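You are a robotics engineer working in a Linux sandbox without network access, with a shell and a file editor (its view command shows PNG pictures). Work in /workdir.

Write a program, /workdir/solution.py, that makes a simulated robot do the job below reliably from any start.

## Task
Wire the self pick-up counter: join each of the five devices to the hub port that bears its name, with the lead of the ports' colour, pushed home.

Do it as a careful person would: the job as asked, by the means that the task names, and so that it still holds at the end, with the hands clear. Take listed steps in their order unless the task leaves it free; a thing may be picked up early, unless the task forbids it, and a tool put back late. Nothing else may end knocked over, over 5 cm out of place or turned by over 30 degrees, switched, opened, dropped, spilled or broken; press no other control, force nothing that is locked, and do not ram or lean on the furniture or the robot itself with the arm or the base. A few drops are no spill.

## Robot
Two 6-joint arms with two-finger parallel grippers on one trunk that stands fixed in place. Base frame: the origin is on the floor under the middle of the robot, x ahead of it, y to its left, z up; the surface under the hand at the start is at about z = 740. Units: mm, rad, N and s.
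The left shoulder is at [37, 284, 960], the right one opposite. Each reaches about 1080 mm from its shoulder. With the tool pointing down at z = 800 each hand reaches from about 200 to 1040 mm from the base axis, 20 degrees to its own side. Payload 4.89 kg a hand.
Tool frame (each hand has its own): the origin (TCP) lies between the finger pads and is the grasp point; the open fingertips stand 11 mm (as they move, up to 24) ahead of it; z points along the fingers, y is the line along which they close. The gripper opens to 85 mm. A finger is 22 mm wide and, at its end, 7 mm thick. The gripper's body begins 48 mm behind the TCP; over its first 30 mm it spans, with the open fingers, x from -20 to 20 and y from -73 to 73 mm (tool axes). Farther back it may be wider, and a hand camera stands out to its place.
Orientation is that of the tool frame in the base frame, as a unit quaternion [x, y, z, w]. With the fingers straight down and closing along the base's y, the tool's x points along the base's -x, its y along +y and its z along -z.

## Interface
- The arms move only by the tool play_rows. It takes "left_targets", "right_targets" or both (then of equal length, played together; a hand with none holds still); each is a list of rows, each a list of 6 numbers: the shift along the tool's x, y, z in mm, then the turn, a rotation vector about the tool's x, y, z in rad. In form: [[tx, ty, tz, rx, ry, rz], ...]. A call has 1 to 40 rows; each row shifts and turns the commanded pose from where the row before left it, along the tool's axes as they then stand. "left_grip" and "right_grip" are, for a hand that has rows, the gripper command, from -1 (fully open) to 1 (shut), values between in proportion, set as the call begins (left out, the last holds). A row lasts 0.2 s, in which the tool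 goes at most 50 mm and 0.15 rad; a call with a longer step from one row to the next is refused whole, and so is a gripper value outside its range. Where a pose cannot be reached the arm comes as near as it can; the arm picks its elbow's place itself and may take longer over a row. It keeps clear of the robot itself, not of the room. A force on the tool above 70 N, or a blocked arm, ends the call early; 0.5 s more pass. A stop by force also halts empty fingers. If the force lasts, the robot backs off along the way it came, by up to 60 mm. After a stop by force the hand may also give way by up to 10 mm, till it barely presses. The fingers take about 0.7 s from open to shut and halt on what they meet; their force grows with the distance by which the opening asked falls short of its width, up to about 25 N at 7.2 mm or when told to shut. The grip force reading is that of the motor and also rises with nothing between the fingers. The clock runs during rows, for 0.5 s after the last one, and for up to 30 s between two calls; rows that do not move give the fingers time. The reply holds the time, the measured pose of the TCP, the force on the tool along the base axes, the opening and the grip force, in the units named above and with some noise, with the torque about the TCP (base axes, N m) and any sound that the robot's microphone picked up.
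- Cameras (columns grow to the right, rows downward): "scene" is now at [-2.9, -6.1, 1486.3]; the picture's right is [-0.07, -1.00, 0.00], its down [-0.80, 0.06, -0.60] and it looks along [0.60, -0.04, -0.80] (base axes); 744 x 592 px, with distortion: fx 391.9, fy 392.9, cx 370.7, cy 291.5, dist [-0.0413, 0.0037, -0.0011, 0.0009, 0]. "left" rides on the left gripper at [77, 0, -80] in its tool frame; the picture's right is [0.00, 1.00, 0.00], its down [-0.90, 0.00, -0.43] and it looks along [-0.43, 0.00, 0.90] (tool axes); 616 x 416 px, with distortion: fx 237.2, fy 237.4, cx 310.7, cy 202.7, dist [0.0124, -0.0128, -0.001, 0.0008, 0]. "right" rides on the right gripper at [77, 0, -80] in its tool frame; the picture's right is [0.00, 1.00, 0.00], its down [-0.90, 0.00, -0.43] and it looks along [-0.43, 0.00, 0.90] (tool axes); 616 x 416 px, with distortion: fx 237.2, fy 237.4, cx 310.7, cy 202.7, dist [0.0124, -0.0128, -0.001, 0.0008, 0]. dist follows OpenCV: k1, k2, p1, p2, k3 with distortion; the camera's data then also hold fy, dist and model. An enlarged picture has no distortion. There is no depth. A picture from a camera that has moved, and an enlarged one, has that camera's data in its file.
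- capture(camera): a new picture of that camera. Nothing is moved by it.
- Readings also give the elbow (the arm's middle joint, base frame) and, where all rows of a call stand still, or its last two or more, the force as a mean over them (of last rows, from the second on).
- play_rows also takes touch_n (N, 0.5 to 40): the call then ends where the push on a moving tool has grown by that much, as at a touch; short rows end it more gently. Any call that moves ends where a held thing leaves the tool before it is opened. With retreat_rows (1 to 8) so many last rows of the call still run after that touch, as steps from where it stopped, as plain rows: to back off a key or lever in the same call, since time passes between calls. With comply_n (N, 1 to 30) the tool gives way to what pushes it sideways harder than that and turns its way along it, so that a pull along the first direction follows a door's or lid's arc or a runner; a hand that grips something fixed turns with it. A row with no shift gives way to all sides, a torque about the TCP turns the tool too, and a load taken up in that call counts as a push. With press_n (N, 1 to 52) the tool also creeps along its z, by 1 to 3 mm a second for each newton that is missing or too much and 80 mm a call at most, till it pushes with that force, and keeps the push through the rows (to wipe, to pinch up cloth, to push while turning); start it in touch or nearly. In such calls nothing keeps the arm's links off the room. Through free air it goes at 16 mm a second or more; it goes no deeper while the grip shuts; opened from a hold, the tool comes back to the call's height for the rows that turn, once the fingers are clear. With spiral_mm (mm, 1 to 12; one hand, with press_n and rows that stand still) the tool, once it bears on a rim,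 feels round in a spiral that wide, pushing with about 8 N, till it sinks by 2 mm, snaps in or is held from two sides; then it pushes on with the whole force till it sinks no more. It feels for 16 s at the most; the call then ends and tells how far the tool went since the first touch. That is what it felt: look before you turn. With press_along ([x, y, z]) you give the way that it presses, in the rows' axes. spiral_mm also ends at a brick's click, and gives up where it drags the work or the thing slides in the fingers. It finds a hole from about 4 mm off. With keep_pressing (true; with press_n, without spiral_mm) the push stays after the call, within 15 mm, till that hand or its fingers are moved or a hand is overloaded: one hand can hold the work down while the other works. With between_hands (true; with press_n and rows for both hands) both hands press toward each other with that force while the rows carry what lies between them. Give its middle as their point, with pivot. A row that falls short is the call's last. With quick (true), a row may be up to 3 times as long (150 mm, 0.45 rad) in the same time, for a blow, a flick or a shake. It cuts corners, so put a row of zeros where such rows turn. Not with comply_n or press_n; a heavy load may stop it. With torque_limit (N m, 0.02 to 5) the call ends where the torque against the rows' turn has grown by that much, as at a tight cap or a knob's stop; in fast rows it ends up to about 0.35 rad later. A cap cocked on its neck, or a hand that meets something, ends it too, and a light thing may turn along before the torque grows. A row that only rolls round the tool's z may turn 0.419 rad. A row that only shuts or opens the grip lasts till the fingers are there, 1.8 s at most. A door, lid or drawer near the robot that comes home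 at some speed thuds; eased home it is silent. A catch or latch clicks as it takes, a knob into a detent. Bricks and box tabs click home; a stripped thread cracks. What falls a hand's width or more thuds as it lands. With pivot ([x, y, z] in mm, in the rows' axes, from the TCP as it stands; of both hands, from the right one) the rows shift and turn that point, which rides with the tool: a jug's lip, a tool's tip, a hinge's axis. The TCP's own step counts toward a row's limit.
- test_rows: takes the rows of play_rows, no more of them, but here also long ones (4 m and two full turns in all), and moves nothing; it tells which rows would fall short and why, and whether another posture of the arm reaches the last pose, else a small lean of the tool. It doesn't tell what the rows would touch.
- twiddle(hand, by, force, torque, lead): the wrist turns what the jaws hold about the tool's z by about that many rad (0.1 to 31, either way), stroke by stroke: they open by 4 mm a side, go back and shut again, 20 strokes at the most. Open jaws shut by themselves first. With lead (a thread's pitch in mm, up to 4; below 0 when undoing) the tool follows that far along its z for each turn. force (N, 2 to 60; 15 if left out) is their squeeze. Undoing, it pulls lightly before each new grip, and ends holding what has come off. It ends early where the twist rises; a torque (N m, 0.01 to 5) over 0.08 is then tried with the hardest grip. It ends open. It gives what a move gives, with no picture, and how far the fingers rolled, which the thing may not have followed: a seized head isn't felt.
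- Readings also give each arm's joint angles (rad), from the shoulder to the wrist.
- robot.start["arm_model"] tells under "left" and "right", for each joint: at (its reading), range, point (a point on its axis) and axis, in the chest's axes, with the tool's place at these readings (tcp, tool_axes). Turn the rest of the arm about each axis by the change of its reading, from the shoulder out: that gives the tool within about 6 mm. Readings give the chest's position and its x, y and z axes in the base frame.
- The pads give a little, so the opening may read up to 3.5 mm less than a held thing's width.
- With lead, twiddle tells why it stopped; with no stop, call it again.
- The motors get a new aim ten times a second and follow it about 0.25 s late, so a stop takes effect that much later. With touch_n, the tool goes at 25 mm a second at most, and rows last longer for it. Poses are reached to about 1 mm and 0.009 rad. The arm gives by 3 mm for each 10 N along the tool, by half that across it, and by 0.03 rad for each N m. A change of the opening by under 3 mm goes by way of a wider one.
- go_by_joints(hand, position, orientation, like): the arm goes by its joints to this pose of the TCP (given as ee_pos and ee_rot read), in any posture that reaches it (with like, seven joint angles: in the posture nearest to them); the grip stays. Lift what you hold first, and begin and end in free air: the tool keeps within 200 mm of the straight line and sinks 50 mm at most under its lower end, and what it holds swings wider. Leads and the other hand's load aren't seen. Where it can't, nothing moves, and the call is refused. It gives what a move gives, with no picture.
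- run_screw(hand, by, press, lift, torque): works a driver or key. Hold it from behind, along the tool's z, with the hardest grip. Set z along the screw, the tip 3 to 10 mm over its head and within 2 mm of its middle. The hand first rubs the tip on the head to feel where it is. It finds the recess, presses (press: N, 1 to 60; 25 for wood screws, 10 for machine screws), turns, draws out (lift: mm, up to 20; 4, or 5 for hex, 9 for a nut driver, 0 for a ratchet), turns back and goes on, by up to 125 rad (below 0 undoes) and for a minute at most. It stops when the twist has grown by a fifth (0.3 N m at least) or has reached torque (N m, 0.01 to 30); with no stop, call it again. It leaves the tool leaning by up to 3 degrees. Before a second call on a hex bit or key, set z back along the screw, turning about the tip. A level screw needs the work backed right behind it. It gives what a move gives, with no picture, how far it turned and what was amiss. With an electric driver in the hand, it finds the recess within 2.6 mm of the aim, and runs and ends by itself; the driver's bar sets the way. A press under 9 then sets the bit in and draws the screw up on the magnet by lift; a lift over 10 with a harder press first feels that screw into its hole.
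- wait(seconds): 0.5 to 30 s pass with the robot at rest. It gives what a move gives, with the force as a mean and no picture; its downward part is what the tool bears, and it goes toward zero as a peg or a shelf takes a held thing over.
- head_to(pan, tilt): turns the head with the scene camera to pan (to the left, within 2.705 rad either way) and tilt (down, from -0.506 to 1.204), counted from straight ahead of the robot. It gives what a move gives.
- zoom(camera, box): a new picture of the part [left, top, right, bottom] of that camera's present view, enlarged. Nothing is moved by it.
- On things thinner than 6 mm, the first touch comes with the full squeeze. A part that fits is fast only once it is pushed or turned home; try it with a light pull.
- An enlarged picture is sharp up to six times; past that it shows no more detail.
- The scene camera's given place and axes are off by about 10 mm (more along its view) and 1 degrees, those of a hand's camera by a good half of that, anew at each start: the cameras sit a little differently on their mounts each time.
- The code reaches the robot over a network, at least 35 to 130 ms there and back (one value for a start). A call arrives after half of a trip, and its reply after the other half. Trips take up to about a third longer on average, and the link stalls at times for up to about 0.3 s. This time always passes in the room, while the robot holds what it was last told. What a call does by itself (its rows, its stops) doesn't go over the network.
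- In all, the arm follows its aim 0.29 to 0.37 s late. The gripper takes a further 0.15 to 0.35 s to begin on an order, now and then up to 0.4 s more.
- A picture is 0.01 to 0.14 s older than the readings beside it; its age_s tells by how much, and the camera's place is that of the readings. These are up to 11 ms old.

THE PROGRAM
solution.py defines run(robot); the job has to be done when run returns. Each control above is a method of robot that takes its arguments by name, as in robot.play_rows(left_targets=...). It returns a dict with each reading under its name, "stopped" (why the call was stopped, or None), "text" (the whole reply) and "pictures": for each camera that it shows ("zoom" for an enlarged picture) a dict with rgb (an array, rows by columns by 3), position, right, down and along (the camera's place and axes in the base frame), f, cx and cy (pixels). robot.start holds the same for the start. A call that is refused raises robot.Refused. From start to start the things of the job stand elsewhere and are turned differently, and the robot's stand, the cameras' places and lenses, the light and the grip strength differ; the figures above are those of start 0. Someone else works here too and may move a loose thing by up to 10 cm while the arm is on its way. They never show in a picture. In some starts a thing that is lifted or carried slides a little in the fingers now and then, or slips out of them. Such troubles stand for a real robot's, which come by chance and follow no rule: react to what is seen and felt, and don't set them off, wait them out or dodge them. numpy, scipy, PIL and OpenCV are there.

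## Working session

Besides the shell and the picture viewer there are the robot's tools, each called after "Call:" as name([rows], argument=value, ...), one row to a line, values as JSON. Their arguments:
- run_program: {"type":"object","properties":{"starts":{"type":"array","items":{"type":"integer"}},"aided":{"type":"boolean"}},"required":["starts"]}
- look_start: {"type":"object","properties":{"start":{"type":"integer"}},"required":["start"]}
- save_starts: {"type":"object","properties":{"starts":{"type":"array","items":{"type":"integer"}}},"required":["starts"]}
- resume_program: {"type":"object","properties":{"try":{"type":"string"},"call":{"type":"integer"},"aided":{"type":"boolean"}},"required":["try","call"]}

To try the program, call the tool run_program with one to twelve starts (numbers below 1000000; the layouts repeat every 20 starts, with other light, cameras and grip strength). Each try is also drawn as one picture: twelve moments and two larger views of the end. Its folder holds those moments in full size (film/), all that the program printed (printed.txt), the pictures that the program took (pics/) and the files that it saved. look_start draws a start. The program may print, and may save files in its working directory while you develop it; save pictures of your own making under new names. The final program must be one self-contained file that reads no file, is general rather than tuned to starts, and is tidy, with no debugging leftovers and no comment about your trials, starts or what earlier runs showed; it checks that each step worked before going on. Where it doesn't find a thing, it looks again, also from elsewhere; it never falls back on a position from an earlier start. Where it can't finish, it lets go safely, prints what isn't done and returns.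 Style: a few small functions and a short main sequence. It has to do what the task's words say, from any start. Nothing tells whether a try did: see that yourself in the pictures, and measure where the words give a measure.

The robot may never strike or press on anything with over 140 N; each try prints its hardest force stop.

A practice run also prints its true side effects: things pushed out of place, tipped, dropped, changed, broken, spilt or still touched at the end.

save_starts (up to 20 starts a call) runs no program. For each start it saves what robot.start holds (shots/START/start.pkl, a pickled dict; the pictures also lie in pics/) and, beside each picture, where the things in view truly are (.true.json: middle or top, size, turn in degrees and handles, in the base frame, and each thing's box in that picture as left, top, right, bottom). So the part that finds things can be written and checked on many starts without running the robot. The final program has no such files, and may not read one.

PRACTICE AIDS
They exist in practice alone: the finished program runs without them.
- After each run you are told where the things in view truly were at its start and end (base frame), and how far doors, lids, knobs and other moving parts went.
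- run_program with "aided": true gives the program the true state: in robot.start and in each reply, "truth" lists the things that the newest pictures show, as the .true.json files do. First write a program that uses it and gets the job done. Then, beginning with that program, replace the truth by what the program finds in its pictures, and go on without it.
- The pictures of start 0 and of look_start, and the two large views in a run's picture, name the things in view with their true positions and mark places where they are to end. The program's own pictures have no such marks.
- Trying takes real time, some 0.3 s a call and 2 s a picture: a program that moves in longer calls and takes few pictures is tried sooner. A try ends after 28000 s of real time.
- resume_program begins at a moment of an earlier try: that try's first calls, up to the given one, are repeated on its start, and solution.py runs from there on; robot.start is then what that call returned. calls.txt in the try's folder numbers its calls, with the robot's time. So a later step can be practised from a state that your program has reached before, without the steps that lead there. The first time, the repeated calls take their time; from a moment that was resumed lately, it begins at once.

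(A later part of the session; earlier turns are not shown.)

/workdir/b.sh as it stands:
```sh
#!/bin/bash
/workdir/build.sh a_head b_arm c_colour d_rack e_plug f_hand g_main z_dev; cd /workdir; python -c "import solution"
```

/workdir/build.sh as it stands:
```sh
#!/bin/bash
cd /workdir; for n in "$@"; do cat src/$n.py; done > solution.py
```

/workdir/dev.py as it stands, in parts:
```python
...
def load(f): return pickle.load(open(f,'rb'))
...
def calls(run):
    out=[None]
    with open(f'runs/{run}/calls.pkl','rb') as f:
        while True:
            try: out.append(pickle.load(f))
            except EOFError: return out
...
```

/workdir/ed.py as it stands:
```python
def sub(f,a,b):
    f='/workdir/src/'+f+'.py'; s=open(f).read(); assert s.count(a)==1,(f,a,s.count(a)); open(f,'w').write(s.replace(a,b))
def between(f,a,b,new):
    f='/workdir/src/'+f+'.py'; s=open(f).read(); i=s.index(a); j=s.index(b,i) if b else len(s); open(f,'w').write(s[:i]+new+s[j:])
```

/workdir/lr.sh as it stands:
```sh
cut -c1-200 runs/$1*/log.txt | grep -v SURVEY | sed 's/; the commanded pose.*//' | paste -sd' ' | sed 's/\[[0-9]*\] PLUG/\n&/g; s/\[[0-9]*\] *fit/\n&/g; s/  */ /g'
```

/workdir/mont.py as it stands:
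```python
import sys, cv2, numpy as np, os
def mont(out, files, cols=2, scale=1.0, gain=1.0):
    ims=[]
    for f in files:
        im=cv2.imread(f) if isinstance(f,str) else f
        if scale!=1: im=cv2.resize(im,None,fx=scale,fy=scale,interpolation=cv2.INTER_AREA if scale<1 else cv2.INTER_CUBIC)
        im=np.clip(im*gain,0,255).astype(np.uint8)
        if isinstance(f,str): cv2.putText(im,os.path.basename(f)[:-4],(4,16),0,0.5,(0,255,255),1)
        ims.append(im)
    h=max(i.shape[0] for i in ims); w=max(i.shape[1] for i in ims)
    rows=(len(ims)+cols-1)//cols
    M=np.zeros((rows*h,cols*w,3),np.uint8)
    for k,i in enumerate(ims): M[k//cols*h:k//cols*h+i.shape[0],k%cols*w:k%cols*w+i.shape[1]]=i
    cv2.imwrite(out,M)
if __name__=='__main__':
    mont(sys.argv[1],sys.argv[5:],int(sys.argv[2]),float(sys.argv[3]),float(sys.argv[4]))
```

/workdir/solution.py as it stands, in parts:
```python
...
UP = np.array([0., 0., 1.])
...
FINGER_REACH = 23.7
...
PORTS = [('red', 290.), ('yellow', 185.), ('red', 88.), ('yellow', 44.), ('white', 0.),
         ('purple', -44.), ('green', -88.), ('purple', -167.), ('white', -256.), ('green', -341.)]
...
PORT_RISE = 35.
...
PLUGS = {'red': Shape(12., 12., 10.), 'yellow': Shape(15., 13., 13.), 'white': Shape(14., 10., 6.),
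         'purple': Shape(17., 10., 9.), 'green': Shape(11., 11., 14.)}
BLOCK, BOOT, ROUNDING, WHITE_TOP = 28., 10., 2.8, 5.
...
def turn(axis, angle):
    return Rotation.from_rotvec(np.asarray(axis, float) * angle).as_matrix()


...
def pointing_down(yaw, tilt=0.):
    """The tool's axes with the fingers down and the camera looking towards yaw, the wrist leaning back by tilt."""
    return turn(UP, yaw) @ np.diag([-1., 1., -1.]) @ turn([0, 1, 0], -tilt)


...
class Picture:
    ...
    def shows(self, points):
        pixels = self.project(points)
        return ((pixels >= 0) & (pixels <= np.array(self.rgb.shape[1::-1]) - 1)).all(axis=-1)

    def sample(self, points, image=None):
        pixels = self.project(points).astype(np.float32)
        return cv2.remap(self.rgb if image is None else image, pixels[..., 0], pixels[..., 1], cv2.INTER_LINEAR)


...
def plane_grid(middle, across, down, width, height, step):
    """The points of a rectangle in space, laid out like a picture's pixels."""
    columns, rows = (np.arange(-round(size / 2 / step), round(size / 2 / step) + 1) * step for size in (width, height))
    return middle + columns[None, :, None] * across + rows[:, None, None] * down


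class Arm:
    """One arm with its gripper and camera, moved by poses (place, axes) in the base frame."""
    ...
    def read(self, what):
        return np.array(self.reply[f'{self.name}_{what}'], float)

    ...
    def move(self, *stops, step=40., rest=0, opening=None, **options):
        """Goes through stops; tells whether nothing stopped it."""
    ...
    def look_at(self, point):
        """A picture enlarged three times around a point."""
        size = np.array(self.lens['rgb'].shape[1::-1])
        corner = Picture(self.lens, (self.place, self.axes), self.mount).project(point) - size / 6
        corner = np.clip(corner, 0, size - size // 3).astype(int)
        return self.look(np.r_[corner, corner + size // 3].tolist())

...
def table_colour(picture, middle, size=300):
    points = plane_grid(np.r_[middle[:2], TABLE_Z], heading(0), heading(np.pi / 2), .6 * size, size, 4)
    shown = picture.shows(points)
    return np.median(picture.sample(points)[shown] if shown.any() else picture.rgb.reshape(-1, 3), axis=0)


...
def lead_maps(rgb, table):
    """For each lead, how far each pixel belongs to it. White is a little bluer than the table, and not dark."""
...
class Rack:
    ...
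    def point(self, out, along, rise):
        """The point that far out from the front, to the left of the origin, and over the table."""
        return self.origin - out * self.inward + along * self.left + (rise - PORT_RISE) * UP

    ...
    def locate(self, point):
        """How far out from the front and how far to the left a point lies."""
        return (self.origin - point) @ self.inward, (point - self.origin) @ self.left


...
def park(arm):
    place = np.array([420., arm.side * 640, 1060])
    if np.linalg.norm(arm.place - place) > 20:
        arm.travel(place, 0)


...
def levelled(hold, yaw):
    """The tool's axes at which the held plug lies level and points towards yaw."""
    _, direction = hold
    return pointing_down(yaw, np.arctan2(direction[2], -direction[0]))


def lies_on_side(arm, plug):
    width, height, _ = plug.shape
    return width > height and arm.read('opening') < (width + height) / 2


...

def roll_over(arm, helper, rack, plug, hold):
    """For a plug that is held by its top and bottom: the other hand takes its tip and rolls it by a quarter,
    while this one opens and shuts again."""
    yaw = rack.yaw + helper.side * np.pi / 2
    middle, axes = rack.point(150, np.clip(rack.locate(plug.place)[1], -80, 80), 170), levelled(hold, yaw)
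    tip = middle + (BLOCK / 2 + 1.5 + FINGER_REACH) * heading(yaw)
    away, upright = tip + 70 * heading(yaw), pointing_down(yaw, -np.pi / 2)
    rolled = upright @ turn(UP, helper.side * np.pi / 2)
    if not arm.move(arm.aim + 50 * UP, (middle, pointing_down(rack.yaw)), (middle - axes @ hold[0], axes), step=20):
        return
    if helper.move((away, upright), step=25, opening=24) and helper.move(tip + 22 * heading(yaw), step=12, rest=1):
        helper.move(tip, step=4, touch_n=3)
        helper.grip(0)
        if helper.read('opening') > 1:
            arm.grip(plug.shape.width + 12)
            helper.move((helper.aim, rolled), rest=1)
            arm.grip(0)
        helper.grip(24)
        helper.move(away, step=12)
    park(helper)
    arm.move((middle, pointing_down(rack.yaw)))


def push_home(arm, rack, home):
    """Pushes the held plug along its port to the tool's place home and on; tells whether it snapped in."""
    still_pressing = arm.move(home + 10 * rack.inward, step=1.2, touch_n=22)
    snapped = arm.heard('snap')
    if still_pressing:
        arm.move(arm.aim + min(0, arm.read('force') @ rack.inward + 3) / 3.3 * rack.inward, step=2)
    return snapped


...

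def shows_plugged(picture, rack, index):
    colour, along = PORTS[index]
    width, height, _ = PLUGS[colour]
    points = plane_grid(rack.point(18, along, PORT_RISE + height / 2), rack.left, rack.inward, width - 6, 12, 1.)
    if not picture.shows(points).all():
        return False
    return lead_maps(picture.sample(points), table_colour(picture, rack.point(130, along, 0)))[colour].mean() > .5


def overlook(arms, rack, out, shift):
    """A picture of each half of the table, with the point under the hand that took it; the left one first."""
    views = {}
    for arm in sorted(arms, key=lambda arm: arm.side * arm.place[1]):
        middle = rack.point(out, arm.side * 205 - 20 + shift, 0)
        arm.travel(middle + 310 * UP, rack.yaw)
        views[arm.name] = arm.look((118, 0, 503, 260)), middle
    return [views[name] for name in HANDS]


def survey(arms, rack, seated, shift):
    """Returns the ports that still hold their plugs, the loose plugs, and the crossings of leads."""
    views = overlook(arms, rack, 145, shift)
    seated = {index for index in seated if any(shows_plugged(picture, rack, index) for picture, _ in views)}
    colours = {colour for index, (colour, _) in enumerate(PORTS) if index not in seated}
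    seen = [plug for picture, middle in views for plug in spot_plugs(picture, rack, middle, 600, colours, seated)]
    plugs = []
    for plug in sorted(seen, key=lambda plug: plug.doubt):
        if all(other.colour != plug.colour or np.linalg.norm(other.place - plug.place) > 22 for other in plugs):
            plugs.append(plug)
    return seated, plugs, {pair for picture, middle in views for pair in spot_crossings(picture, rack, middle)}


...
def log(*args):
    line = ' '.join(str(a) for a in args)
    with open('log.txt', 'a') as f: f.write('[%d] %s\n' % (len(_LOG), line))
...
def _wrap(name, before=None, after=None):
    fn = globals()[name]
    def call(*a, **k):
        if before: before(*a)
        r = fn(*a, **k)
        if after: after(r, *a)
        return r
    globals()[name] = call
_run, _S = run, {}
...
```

View /workdir/runs/052_start102/film.png

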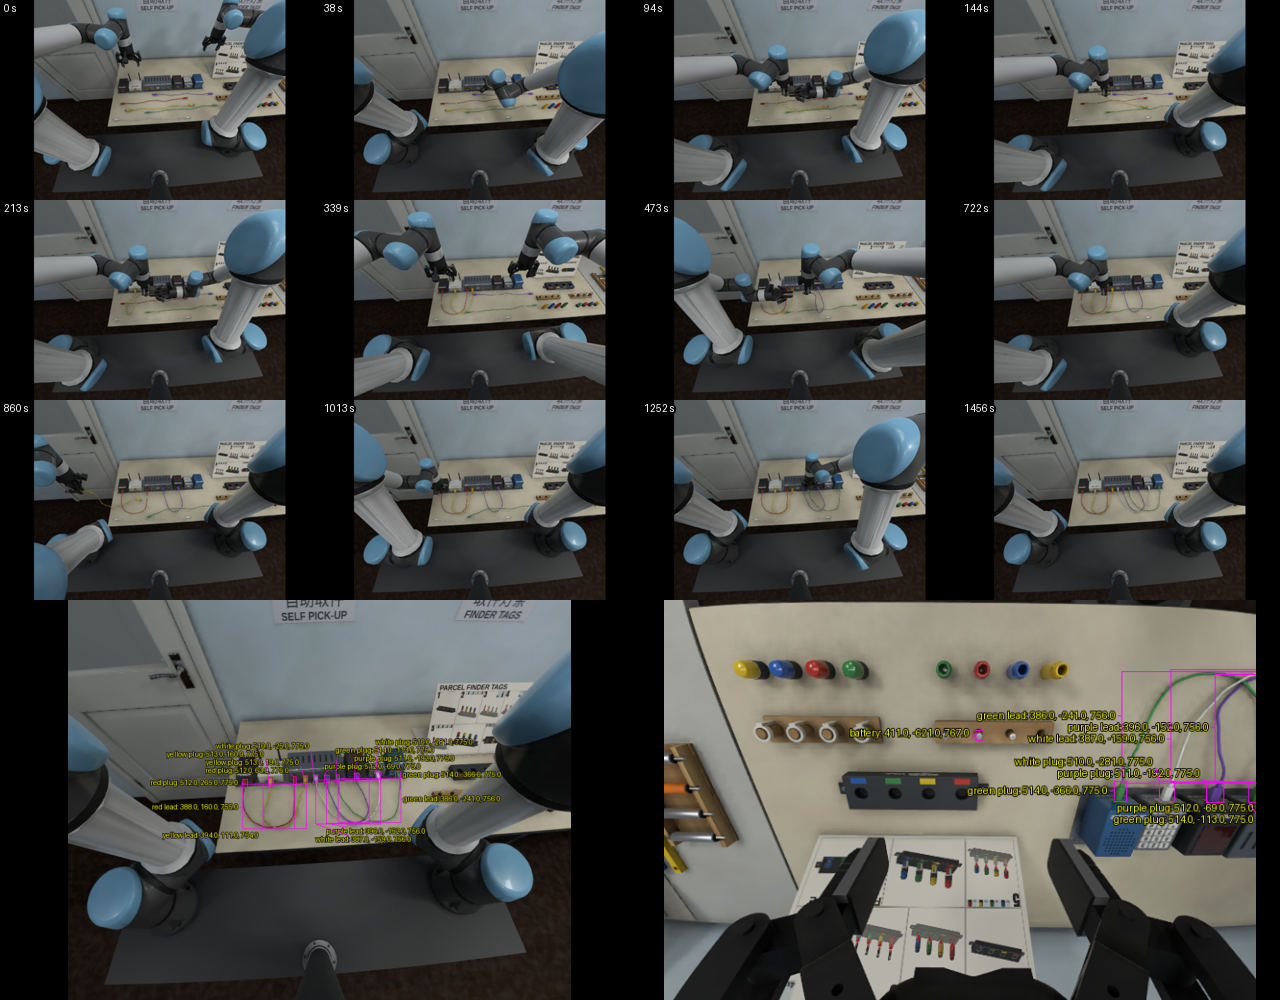

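```bash
cd /workdir && python - <<'EOF'
from dev import *
C=calls('052_start102')
for i in list(range(176,180))+list(range(205,252)):
    n,kw,r=C[i]
    if n!='play_rows': continue
    h='left' if 'left_targets' in kw else 'right'
    if h=='left': print(i,h,len(kw[h+'_targets']),np.round(r[h+'_ee_pos']),np.round(r[h+'_joint angles'],2),'SHORT' if 'out of reach' in r['text'] else '')
s=load('shots/2/start.pkl')
print([ (j['range']) for j in s['arm_model']['left']['joints']] if 'joints' in s['arm_model']['left'] else s['arm_model']['left'])
print(C[217][2]['text'][:900])
EOF
grep -l SHORT runs/0{26,27,28,29,30,36,39}*/log.txt; grep SURVEY runs/052_start102/log.txt | cut -c1-80 | sed -n 6,12p
```

```text
178 left 27 [378.  35. 919.] [0.03 0.35 0.   2.52 2.37 0.07 1.01] SHORT
179 left 19 [ 418.  639. 1057.] [-0.87 -0.2   0.    1.97  1.76  1.57 -0.87] 
207 left 25 [377.  39. 909.] [ 0.02  0.32  0.    2.43  1.57 -0.01  0.39] 
208 left 6 [378.  -9. 910.] [ 0.16  0.38  0.    2.27  1.11 -0.16  0.03] 
209 left 6 [377. -32. 909.] [ 0.22  0.4   0.    2.24  1.09 -0.22  0.02] 
210 left 1 [376. -32. 909.] [ 0.22  0.4   0.    2.24  1.09 -0.22  0.02] 
213 left 15 [376. -31. 910.] [ 0.22  0.4   0.    2.24  1.06 -0.22 -1.57] 
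215 left 1 [376. -31. 910.] [ 0.22  0.4   0.    2.24  1.06 -0.22 -1.57] 
216 left 6 [377.  38. 910.] [ 0.02  0.34  0.    2.33  1.11 -0.02 -1.57] 
217 left 18 [377.  39. 910.] [ 0.02  0.34  0.    2.34  1.11 -0.02 -1.57] SHORT
221 left 14 [377.  37. 911.] [ 0.02  0.36  0.    2.29  0.93 -0.03 -0.15] 
222 left 5 [377. -10. 909.] [ 0.17  0.38  0.    2.27  1.07 -0.17 -0.01] 
223 left 6 [377. -34. 912.] [ 0.23  0.39  0.    2.23  1.04 -0.23 -0.  ] 
224 left 1 [376. -34. 912.] [ 0.23  0.39  0.    2.23  1.04 -0.23 -0.  ] 
227 left 15 [376. -33. 911.] [ 0.23  0.39  0.    2.23  1.04 -0.23 -1.58] 
229 left 1 [377. -33. 911.] [ 0.23  0.4   0.    2.23  1.04 -0.22 -1.58] 
230 left 6 [376.  37. 911.] [ 0.02  0.35  0.    2.31  1.03 -0.02 -1.64] 
231 left 18 [377.  38. 911.] [ 0.02  0.35  0.    2.31  1.03 -0.02 -1.64] SHORT
239 left 16 [377.  38. 911.] [ 0.02  0.35  0.    2.31  1.01 -0.02 -1.65] SHORT
243 left 16 [377.  38. 911.] [ 0.02  0.35  0.    2.31  1.01 -0.02 -1.65] SHORT
249 left 18 [377.  39. 911.] [ 0.02  0.35  0.    2.31  1.01 -0.01 -1.65] SHORT
251 left 16 [377.  39. 911.] [ 0.02  0.35  0.    2.31  1.01 -0.01 -1.65] SHORT
{'at': [0.28955, 0.12741, 0.0, 1.52367, 1.65126, 1.57062, 0.2899], 'range': [[-2.96706, 2.96706], [-1.65806, 1.95477], [0.0, 0.0], [0.03491, 2.86234], [-1.15192, 4.76475], [-2.96706, 2.96706], [-3.05433, 3.05433]], 'point': [[60.0, 420.0, 0.0], [20.6, 287.7, 0.0], [20.6, 287.7, 0.0], [109.7, 397.9, 421.6], [484.2, 286.3, 390.2], [447.9, 164.6, 390.2], [543.8, 136.0, 290.2]], 'axis': [[0.0, 0.0, -1.0], [0.2856, 0.9583, 0.0], [0.0, 0.0, 0.0], [0.2856, 0.9583, 0.0], [-0.2856, -0.9583, 0.0], [0.9583, -0.2856, 0.0004], [-0.0003, 0.0003, 1.0]], 'slides': [False, False, False, False, False, False, False], 'tcp': [543.8, 135.9, 148.1], 'tool_axes': [[-1.0, -0.0002, -0.0003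], [-0.0002, 1.0, -0.0003], [0.0003, -0.0003, -1.0]]}
clock: 461.3
left_ee_pos: [377.0, 38.9, 909.7]
left_ee_rot: [-0.001, -0.707, 0.707, -0.001]
left_force: [0.7, -0.4, -0.6]
left_wrist_torque: [-0.01, 0.03, 0.0]
left_opening: 84.7
left_grip_force: 0.0
left_joint angles: [0.016, 0.342, 0.0, 2.335, 1.114, -0.016, -1.566]
left_elbow: [198.9, 413.3, 1360.9]
left hand out of reach, approached as far as the arm can: row 2 (row 2: the arm can't take that pose from this posture; short by 37.0 mm and 0.105 rad)
right_ee_pos: [375.8, -75.9, 931.6]
right_ee_rot: [0.708, -0.707, -0.001, -0.001]
right_force: [0.1, 0.6, -0.8]
right_wrist_torque: [0.01, 0.01, 0.0]
right_opening: 10.2
right_grip_force: 42.5
right_joint angles: [0.538, 0.04, 0.0, 2.1, 2.142, 1.569, -1.037]
right_elbow: [71.7, -408.0, 1387.0]
left joints allow a turn about the tool's z of: [2.094, -5.585]
chest position: [-0.1, -0.2, 960.0]
chest axes: [[1.0, 0.0, 0.0], [0.0, 1.0, 0.0], [0
runs/026_start27/log.txt
runs/026_start38/log.txt
runs/026_start58/log.txt
runs/029_start107/log.txt
runs/030_start110/log.txt
runs/030_start112/log.txt
runs/030_start116/log.txt
runs/036_start112/log.txt
[192] SURVEY [0, 1, 2, 3, 7] over:yr,pg p(106,-46,29 d0.01) g(200,88,90 d0.02) w
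[242] SURVEY [2, 3, 5, 7] over:pg w(260,-204,-90 d0.02) g(176,-436,-90 d0.06) g(
[246] SURVEY [2, 3, 5, 7] over:pg g(200,88,90 d0.02) w(261,-205,-90 d0.05) g(176
[254] SURVEY [2, 3, 5, 7] over:pg w(260,-204,-90 d0.03) g(176,-436,-90 d0.07) g(
[258] SURVEY [2, 3, 5, 7] over:pg g(200,88,90 d0.02) w(260,-204,-90 d0.05) g(176
[266] SURVEY [2, 3, 5, 7] over:pg w(260,-204,-90 d0.03) g(176,-436,-90 d0.06)
[270] SURVEY [2, 3, 5, 7] over:pg g(200,88,90 d0.03) w(260,-204,-90 d0.06) g(176
```

```bash
cd /workdir && python - <<'EOF'
from ed import *
between('f_hand','def roll_over(','def push_home(','''def roll_over(arm, helper, rack, plug, hold):
    """For a plug that is held by its top and bottom: the other hand takes its tip and rolls it by a quarter, while
    this one opens and shuts again. The hands meet in a V, since a wrist that lies level may lock."""
    yaw, pitch = rack.yaw + helper.side * np.pi / 2, .75
    middle = rack.point(150, np.clip(rack.locate(plug.place)[1], -80, 80), 170)
    axes, facing = levelled(hold, yaw) @ turn([0, 1, 0], -pitch), pointing_down(yaw, pitch - np.pi / 2)
    tip, near, away = (middle - (BLOCK / 2 + FINGER_REACH + gap) * facing[:, 2] for gap in (1.5, 24, 80))
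    over = middle, pointing_down(rack.yaw)
    if not arm.move(arm.aim + 50 * UP, over, (middle - axes @ hold[0], axes), step=20):
        return
    if helper.move((away, facing), step=25, opening=24) and helper.move(near, step=12, rest=1):
        helper.move(tip, step=4, touch_n=3)
        helper.grip(0)
        if helper.read('opening') > 1:
            arm.grip(plug.shape.width + 12)
            helper.move((helper.aim, facing @ turn(UP, helper.side * np.pi / 2)), rest=1)
            arm.grip(0)
        helper.grip(24)
        helper.move(away, step=12)
    park(helper)
    arm.move(over)


''')
between('g_main','def shows_plugged(','def overlook(','''def is_empty(views, rack, index):
    """Whether a port is in view and has no plug of its colour."""
    colour, along = PORTS[index]
    width, height, _ = PLUGS[colour]
    points = plane_grid(rack.point(18, along, PORT_RISE + height / 2), rack.left, rack.inward, width - 6, 12, 1.)
    shares = [lead_maps(picture.sample(points), table_colour(picture, rack.point(130, along, 0)))[colour].mean()
              for picture, _ in views if picture.shows(points).all()]
    return max(shares, default=1) <= .5


''')
sub('g_main','if any(shows_plugged(picture, rack, index) for picture, _ in views)}','if not is_empty(views, rack, index)}')
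EOF
./b.sh && cat > tmp/stress.py <<'EOF'
_pick = pick
_wrap('wire', before=lambda arms, rack, *a: _S.update(arms=arms, rack=rack))
def pick(arm, plug, *a):
    hold = _pick(arm, plug, *a)
    if hold and plug.shape.width > plug.shape.height and not lies_on_side(arm, plug):
        roll_over(arm, next(o for o in _S['arms'] if o is not arm), _S['rack'], plug, hold)
    return hold
_grip = Arm.grip
def grip(arm, opening):
    _grip(arm, opening)
    if abs(arm.axes[2, 2]) < .8 and opening == 0 and abs(arm.axes[2, 1]) < .3 and arm.axes[1, 2] * arm.side < 0 and arm.axes[2, 0] > .3:
        log('   tip', arm.name, arm.read('opening'), arm.read('force'), arm.read('joint angles')[-3:].round(1))
        if arm.read('opening') < 8.05: arm.look_at(arm.place + 40 * arm.axes[:, 2]); log('pic', 'tip')
Arm.grip = grip
EOF
cat tmp/stress.py >> solution.py; python -c "import solution"; grep -h SHORT runs/0{29,30,36}*/log.txt | cut -c1-160
```

```text
[32]        SHORT n: row 11 (row 11: the arm would meet the robot's body; short by 5.0 mm and 0.035 rad)
[166]        SHORT n: row 5 (row 5: the arm would meet the robot's body; short by 5.0 mm and 0.105 rad)
[227]        SHORT n: row 11 (row 11: the arm would meet the robot's body; short by 5.0 mm and 0.035 rad)
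[174]        SHORT n: row 15 (row 15: joint 3 at its end (1 is at the shoulder); short by 7.0 mm and 0.017 rad)
[121]        SHORT n: row 13 (row 13: the arm would meet the robot's body; short by 7.0 mm and 0.052 rad)
[173]        SHORT n: row 3 (row 3: the arm would meet the robot's body; short by 18.0 mm and 0.0 rad)
[185]        SHORT n: row 5 (row 5: the arm would meet the robot's body; short by 3.0 mm and 0.07 rad)
[221]        SHORT n: row 16 (row 16: the arm would meet the robot's body; short by 10.0 mm and 0.052 rad)
```

Call:
run_program(starts=[102,113,104,101])

```text
start 102: the program ran to its end; ended at 953 s after 420 calls; force stops 0; side effects: none; picture: runs/053_start102/film.png
truly, at the start (base frame, mm): red lead middle [420.0, 9.0, 743.0]; red plug middle [412.0, 261.0, 746.0], turned 2.0 degrees; red plug middle [430.0, -242.0, 746.0], turned -178.0 degrees; purple lead middle [470.0, -229.0, 742.0]; purple plug middle [483.0, 2.0, 745.0], turned -3.0 degrees; purple plug middle [459.0, -460.0, 745.0], turned 177.0 degrees; yellow lead middle [358.0, -32.0, 743.0]; yellow plug middle [351.0, 211.0, 746.0], turned 1.0 degrees; yellow plug middle [363.0, -275.0, 746.0], turned -179.0 degrees; green lead middle [338.0, -199.0, 742.0]; green plug middle [325.0, 65.0, 745.0], turned 3.0 degrees; green plug middle [350.0, -462.0, 745.0], turned -177.0 degrees; white lead middle [272.0, 33.0, 742.0]; white plug middle [282.0, 293.0, 745.0], turned -2.0 degrees; white plug middle [264.0, -227.0, 745.0], turned 178.0 degrees; battery middle [411.0, -517.0, 767.0], turned -90.0 degrees
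truly, at the end (base frame, mm): red lead middle [388.0, 167.0, 755.0]; red plug middle [512.0, 265.0, 775.0], turned -90.0 degrees; red plug middle [512.0, 63.0, 775.0], turned -90.0 degrees; purple lead middle [393.0, -139.0, 760.0]; purple plug middle [511.0, -69.0, 775.0], turned -90.0 degrees; purple plug middle [511.0, -192.0, 775.0], turned 90.0 degrees; yellow lead middle [389.0, 89.0, 756.0]; yellow plug middle [513.0, 160.0, 775.0], turned 90.0 degrees; yellow plug middle [514.0, 19.0, 775.0], turned -90.0 degrees; green lead middle [386.0, -240.0, 757.0]; green plug middle [514.0, -113.0, 775.0], turned -90.0 degrees; green plug middle [514.0, -366.0, 775.0], turned -90.0 degrees; white lead middle [386.0, -155.0, 761.0]; white plug middle [510.0, -25.0, 775.0], turned -90.0 degrees; white plug middle [510.0, -281.0, 775.0], turned 90.0 degrees; battery middle [411.0, -621.0, 767.0], turned -90.0 degrees
All five leads are plugged in.

start 113: the program ran to its end; ended at 1055 s after 453 calls; force stops 0; side effects: none; picture: runs/053_start113/film.png
truly, at the start (base frame, mm): red lead middle [554.0, 46.0, 743.0]; red plug middle [541.0, 298.0, 746.0], turned 3.0 degrees; red plug middle [561.0, -206.0, 746.0], turned 179.0 degrees; purple lead middle [557.0, -129.0, 742.0]; purple plug middle [527.0, 100.0, 745.0], turned 8.0 degrees; purple plug middle [589.0, -358.0, 745.0], turned -172.0 degrees; yellow lead middle [479.0, -25.0, 743.0]; yellow plug middle [495.0, 217.0, 746.0], turned 1.0 degrees; yellow plug middle [460.0, -267.0, 746.0], turned 176.0 degrees; green lead middle [513.0, -137.0, 743.0]; green plug middle [484.0, 126.0, 746.0], turned 10.0 degrees; green plug middle [538.0, -400.0, 745.0], turned -174.0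 degrees; white lead middle [411.0, 50.0, 742.0]; white plug middle [415.0, 310.0, 745.0], turned -1.0 degrees; white plug middle [409.0, -210.0, 745.0], turned 179.0 degrees; battery middle [511.0, -467.0, 767.0], turned -90.0 degrees
truly, at the end (base frame, mm): red lead middle [488.0, 214.0, 754.0]; red plug middle [612.0, 315.0, 775.0], turned -90.0 degrees; red plug middle [612.0, 113.0, 775.0], turned -90.0 degrees; purple lead middle [495.0, -108.0, 761.0]; purple plug middle [611.0, -19.0, 775.0], turned -90.0 degrees; purple plug middle [612.0, -142.0, 775.0], turned 90.0 degrees; yellow lead middle [489.0, 143.0, 757.0]; yellow plug middle [614.0, 210.0, 775.0], turned 90.0 degrees; yellow plug middle [614.0, 69.0, 775.0], turned -90.0 degrees; green lead middle [488.0, -177.0, 756.0]; green plug middle [614.0, -63.0, 775.0], turned -90.0 degrees; green plug middle [614.0, -316.0, 775.0], turned -90.0 degrees; white lead middle [489.0, -96.0, 756.0]; white plug middle [610.0, 25.0, 775.0], turned -90.0 degrees; white plug middle [610.0, -231.0, 775.0], turned 90.0 degrees; tag barrel middle [421.0, -623.0, 772.0], turned -90.0 degrees
All five leads are plugged in.

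start 104: the program ran to its end; ended at 956 s after 421 calls; force stops 0; side effects: none; picture: runs/053_start104/film.png
truly, at the start (base frame, mm): red lead middle [439.0, -20.0, 743.0]; red plug middle [438.0, 225.0, 746.0], turned 0.0 degrees; red plug middle [454.0, -258.0, 746.0], turned -158.0 degrees; purple lead middle [417.0, -156.0, 744.0]; purple plug middle [402.0, 67.0, 745.0], turned -11.0 degrees; purple plug middle [437.0, -382.0, 745.0], turned 177.0 degrees; yellow lead middle [400.0, 53.0, 743.0]; yellow plug middle [426.0, 294.0, 746.0], turned -6.0 degrees; yellow plug middle [377.0, -190.0, 746.0], turned 174.0 degrees; green lead middle [359.0, -105.0, 742.0]; green plug middle [397.0, 156.0, 745.0], turned -8.0 degrees; green plug middle [319.0, -366.0, 745.0], turned 172.0 degrees; white lead middle [295.0, 26.0, 742.0]; white plug middle [297.0, 286.0, 745.0], turned 0.0 degrees; white plug middle [296.0, -235.0, 745.0], turned 180.0 degrees; battery middle [411.0, -517.0, 767.0], turned -90.0 degrees
truly, at the end (base frame, mm): red lead middle [397.0, 189.0, 754.0]; red plug middle [511.0, 265.0, 774.0], turned -90.0 degrees; red plug middle [512.0, 63.0, 775.0], turned -90.0 degrees; purple lead middle [395.0, -149.0, 756.0]; purple plug middle [511.0, -69.0, 774.0], turned -90.0 degrees; purple plug middle [511.0, -192.0, 775.0], turned 90.0 degrees; yellow lead middle [388.0, 94.0, 757.0]; yellow plug middle [513.0, 160.0, 775.0], turned 90.0 degrees; yellow plug middle [513.0, 19.0, 775.0], turned -90.0 degrees; green lead middle [386.0, -242.0, 756.0]; green plug middle [514.0, -113.0, 775.0], turned -90.0 degrees; green plug middle [514.0, -366.0, 775.0], turned -90.0 degrees; white lead middle [387.0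, -156.0, 760.0]; white plug middle [510.0, -25.0, 775.0], turned -90.0 degrees; white plug middle [510.0, -281.0, 775.0], turned 90.0 degrees; battery middle [411.0, -621.0, 767.0], turned -90.0 degrees
All five leads are plugged in.

start 101: the program ran to its end; ended at 984 s after 449 calls; force stops 0; side effects: none; picture: runs/053_start101/film.png
truly, at the start (base frame, mm): red lead middle [489.0, 75.0, 743.0]; red plug middle [480.0, 327.0, 746.0], turned 1.0 degrees; red plug middle [501.0, -177.0, 746.0], turned 178.0 degrees; purple lead middle [443.0, -72.0, 742.0]; purple plug middle [431.0, 160.0, 745.0], turned 4.0 degrees; purple plug middle [457.0, -303.0, 745.0], turned -177.0 degrees; yellow lead middle [451.0, 135.0, 743.0]; yellow plug middle [419.0, 376.0, 746.0], turned 7.0 degrees; yellow plug middle [467.0, -107.0, 746.0], turned 179.0 degrees; green lead middle [352.0, 66.0, 742.0]; green plug middle [331.0, 329.0, 745.0], turned 4.0 degrees; green plug middle [371.0, -197.0, 745.0], turned -176.0 degrees; white lead middle [273.0, -25.0, 742.0]; white plug middle [277.0, 235.0, 745.0], turned -1.0 degrees; white plug middle [271.0, -285.0, 745.0], turned 179.0 degrees
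truly, at the end (base frame, mm): red lead middle [388.0, 264.0, 755.0]; red plug middle [512.0, 365.0, 775.0], turned -90.0 degrees; red plug middle [512.0, 163.0, 775.0], turned -90.0 degrees; purple lead middle [393.0, -33.0, 756.0]; purple plug middle [512.0, 31.0, 775.0], turned -90.0 degrees; purple plug middle [511.0, -92.0, 775.0], turned 90.0 degrees; yellow lead middle [389.0, 190.0, 757.0]; yellow plug middle [514.0, 260.0, 775.0], turned 90.0 degrees; yellow plug middle [513.0, 119.0, 775.0], turned -90.0 degrees; green lead middle [387.0, -143.0, 756.0]; green plug middle [514.0, -13.0, 775.0], turned -90.0 degrees; green plug middle [514.0, -266.0, 775.0], turned -90.0 degrees; white lead middle [387.0, -48.0, 756.0]; white plug middle [510.0, 75.0, 775.0], turned -90.0 degrees; white plug middle [510.0, -181.0, 775.0], turned 90.0 degrees; battery middle [411.0, -573.0, 767.0], turned -90.0 degrees
All five leads are plugged in.
```

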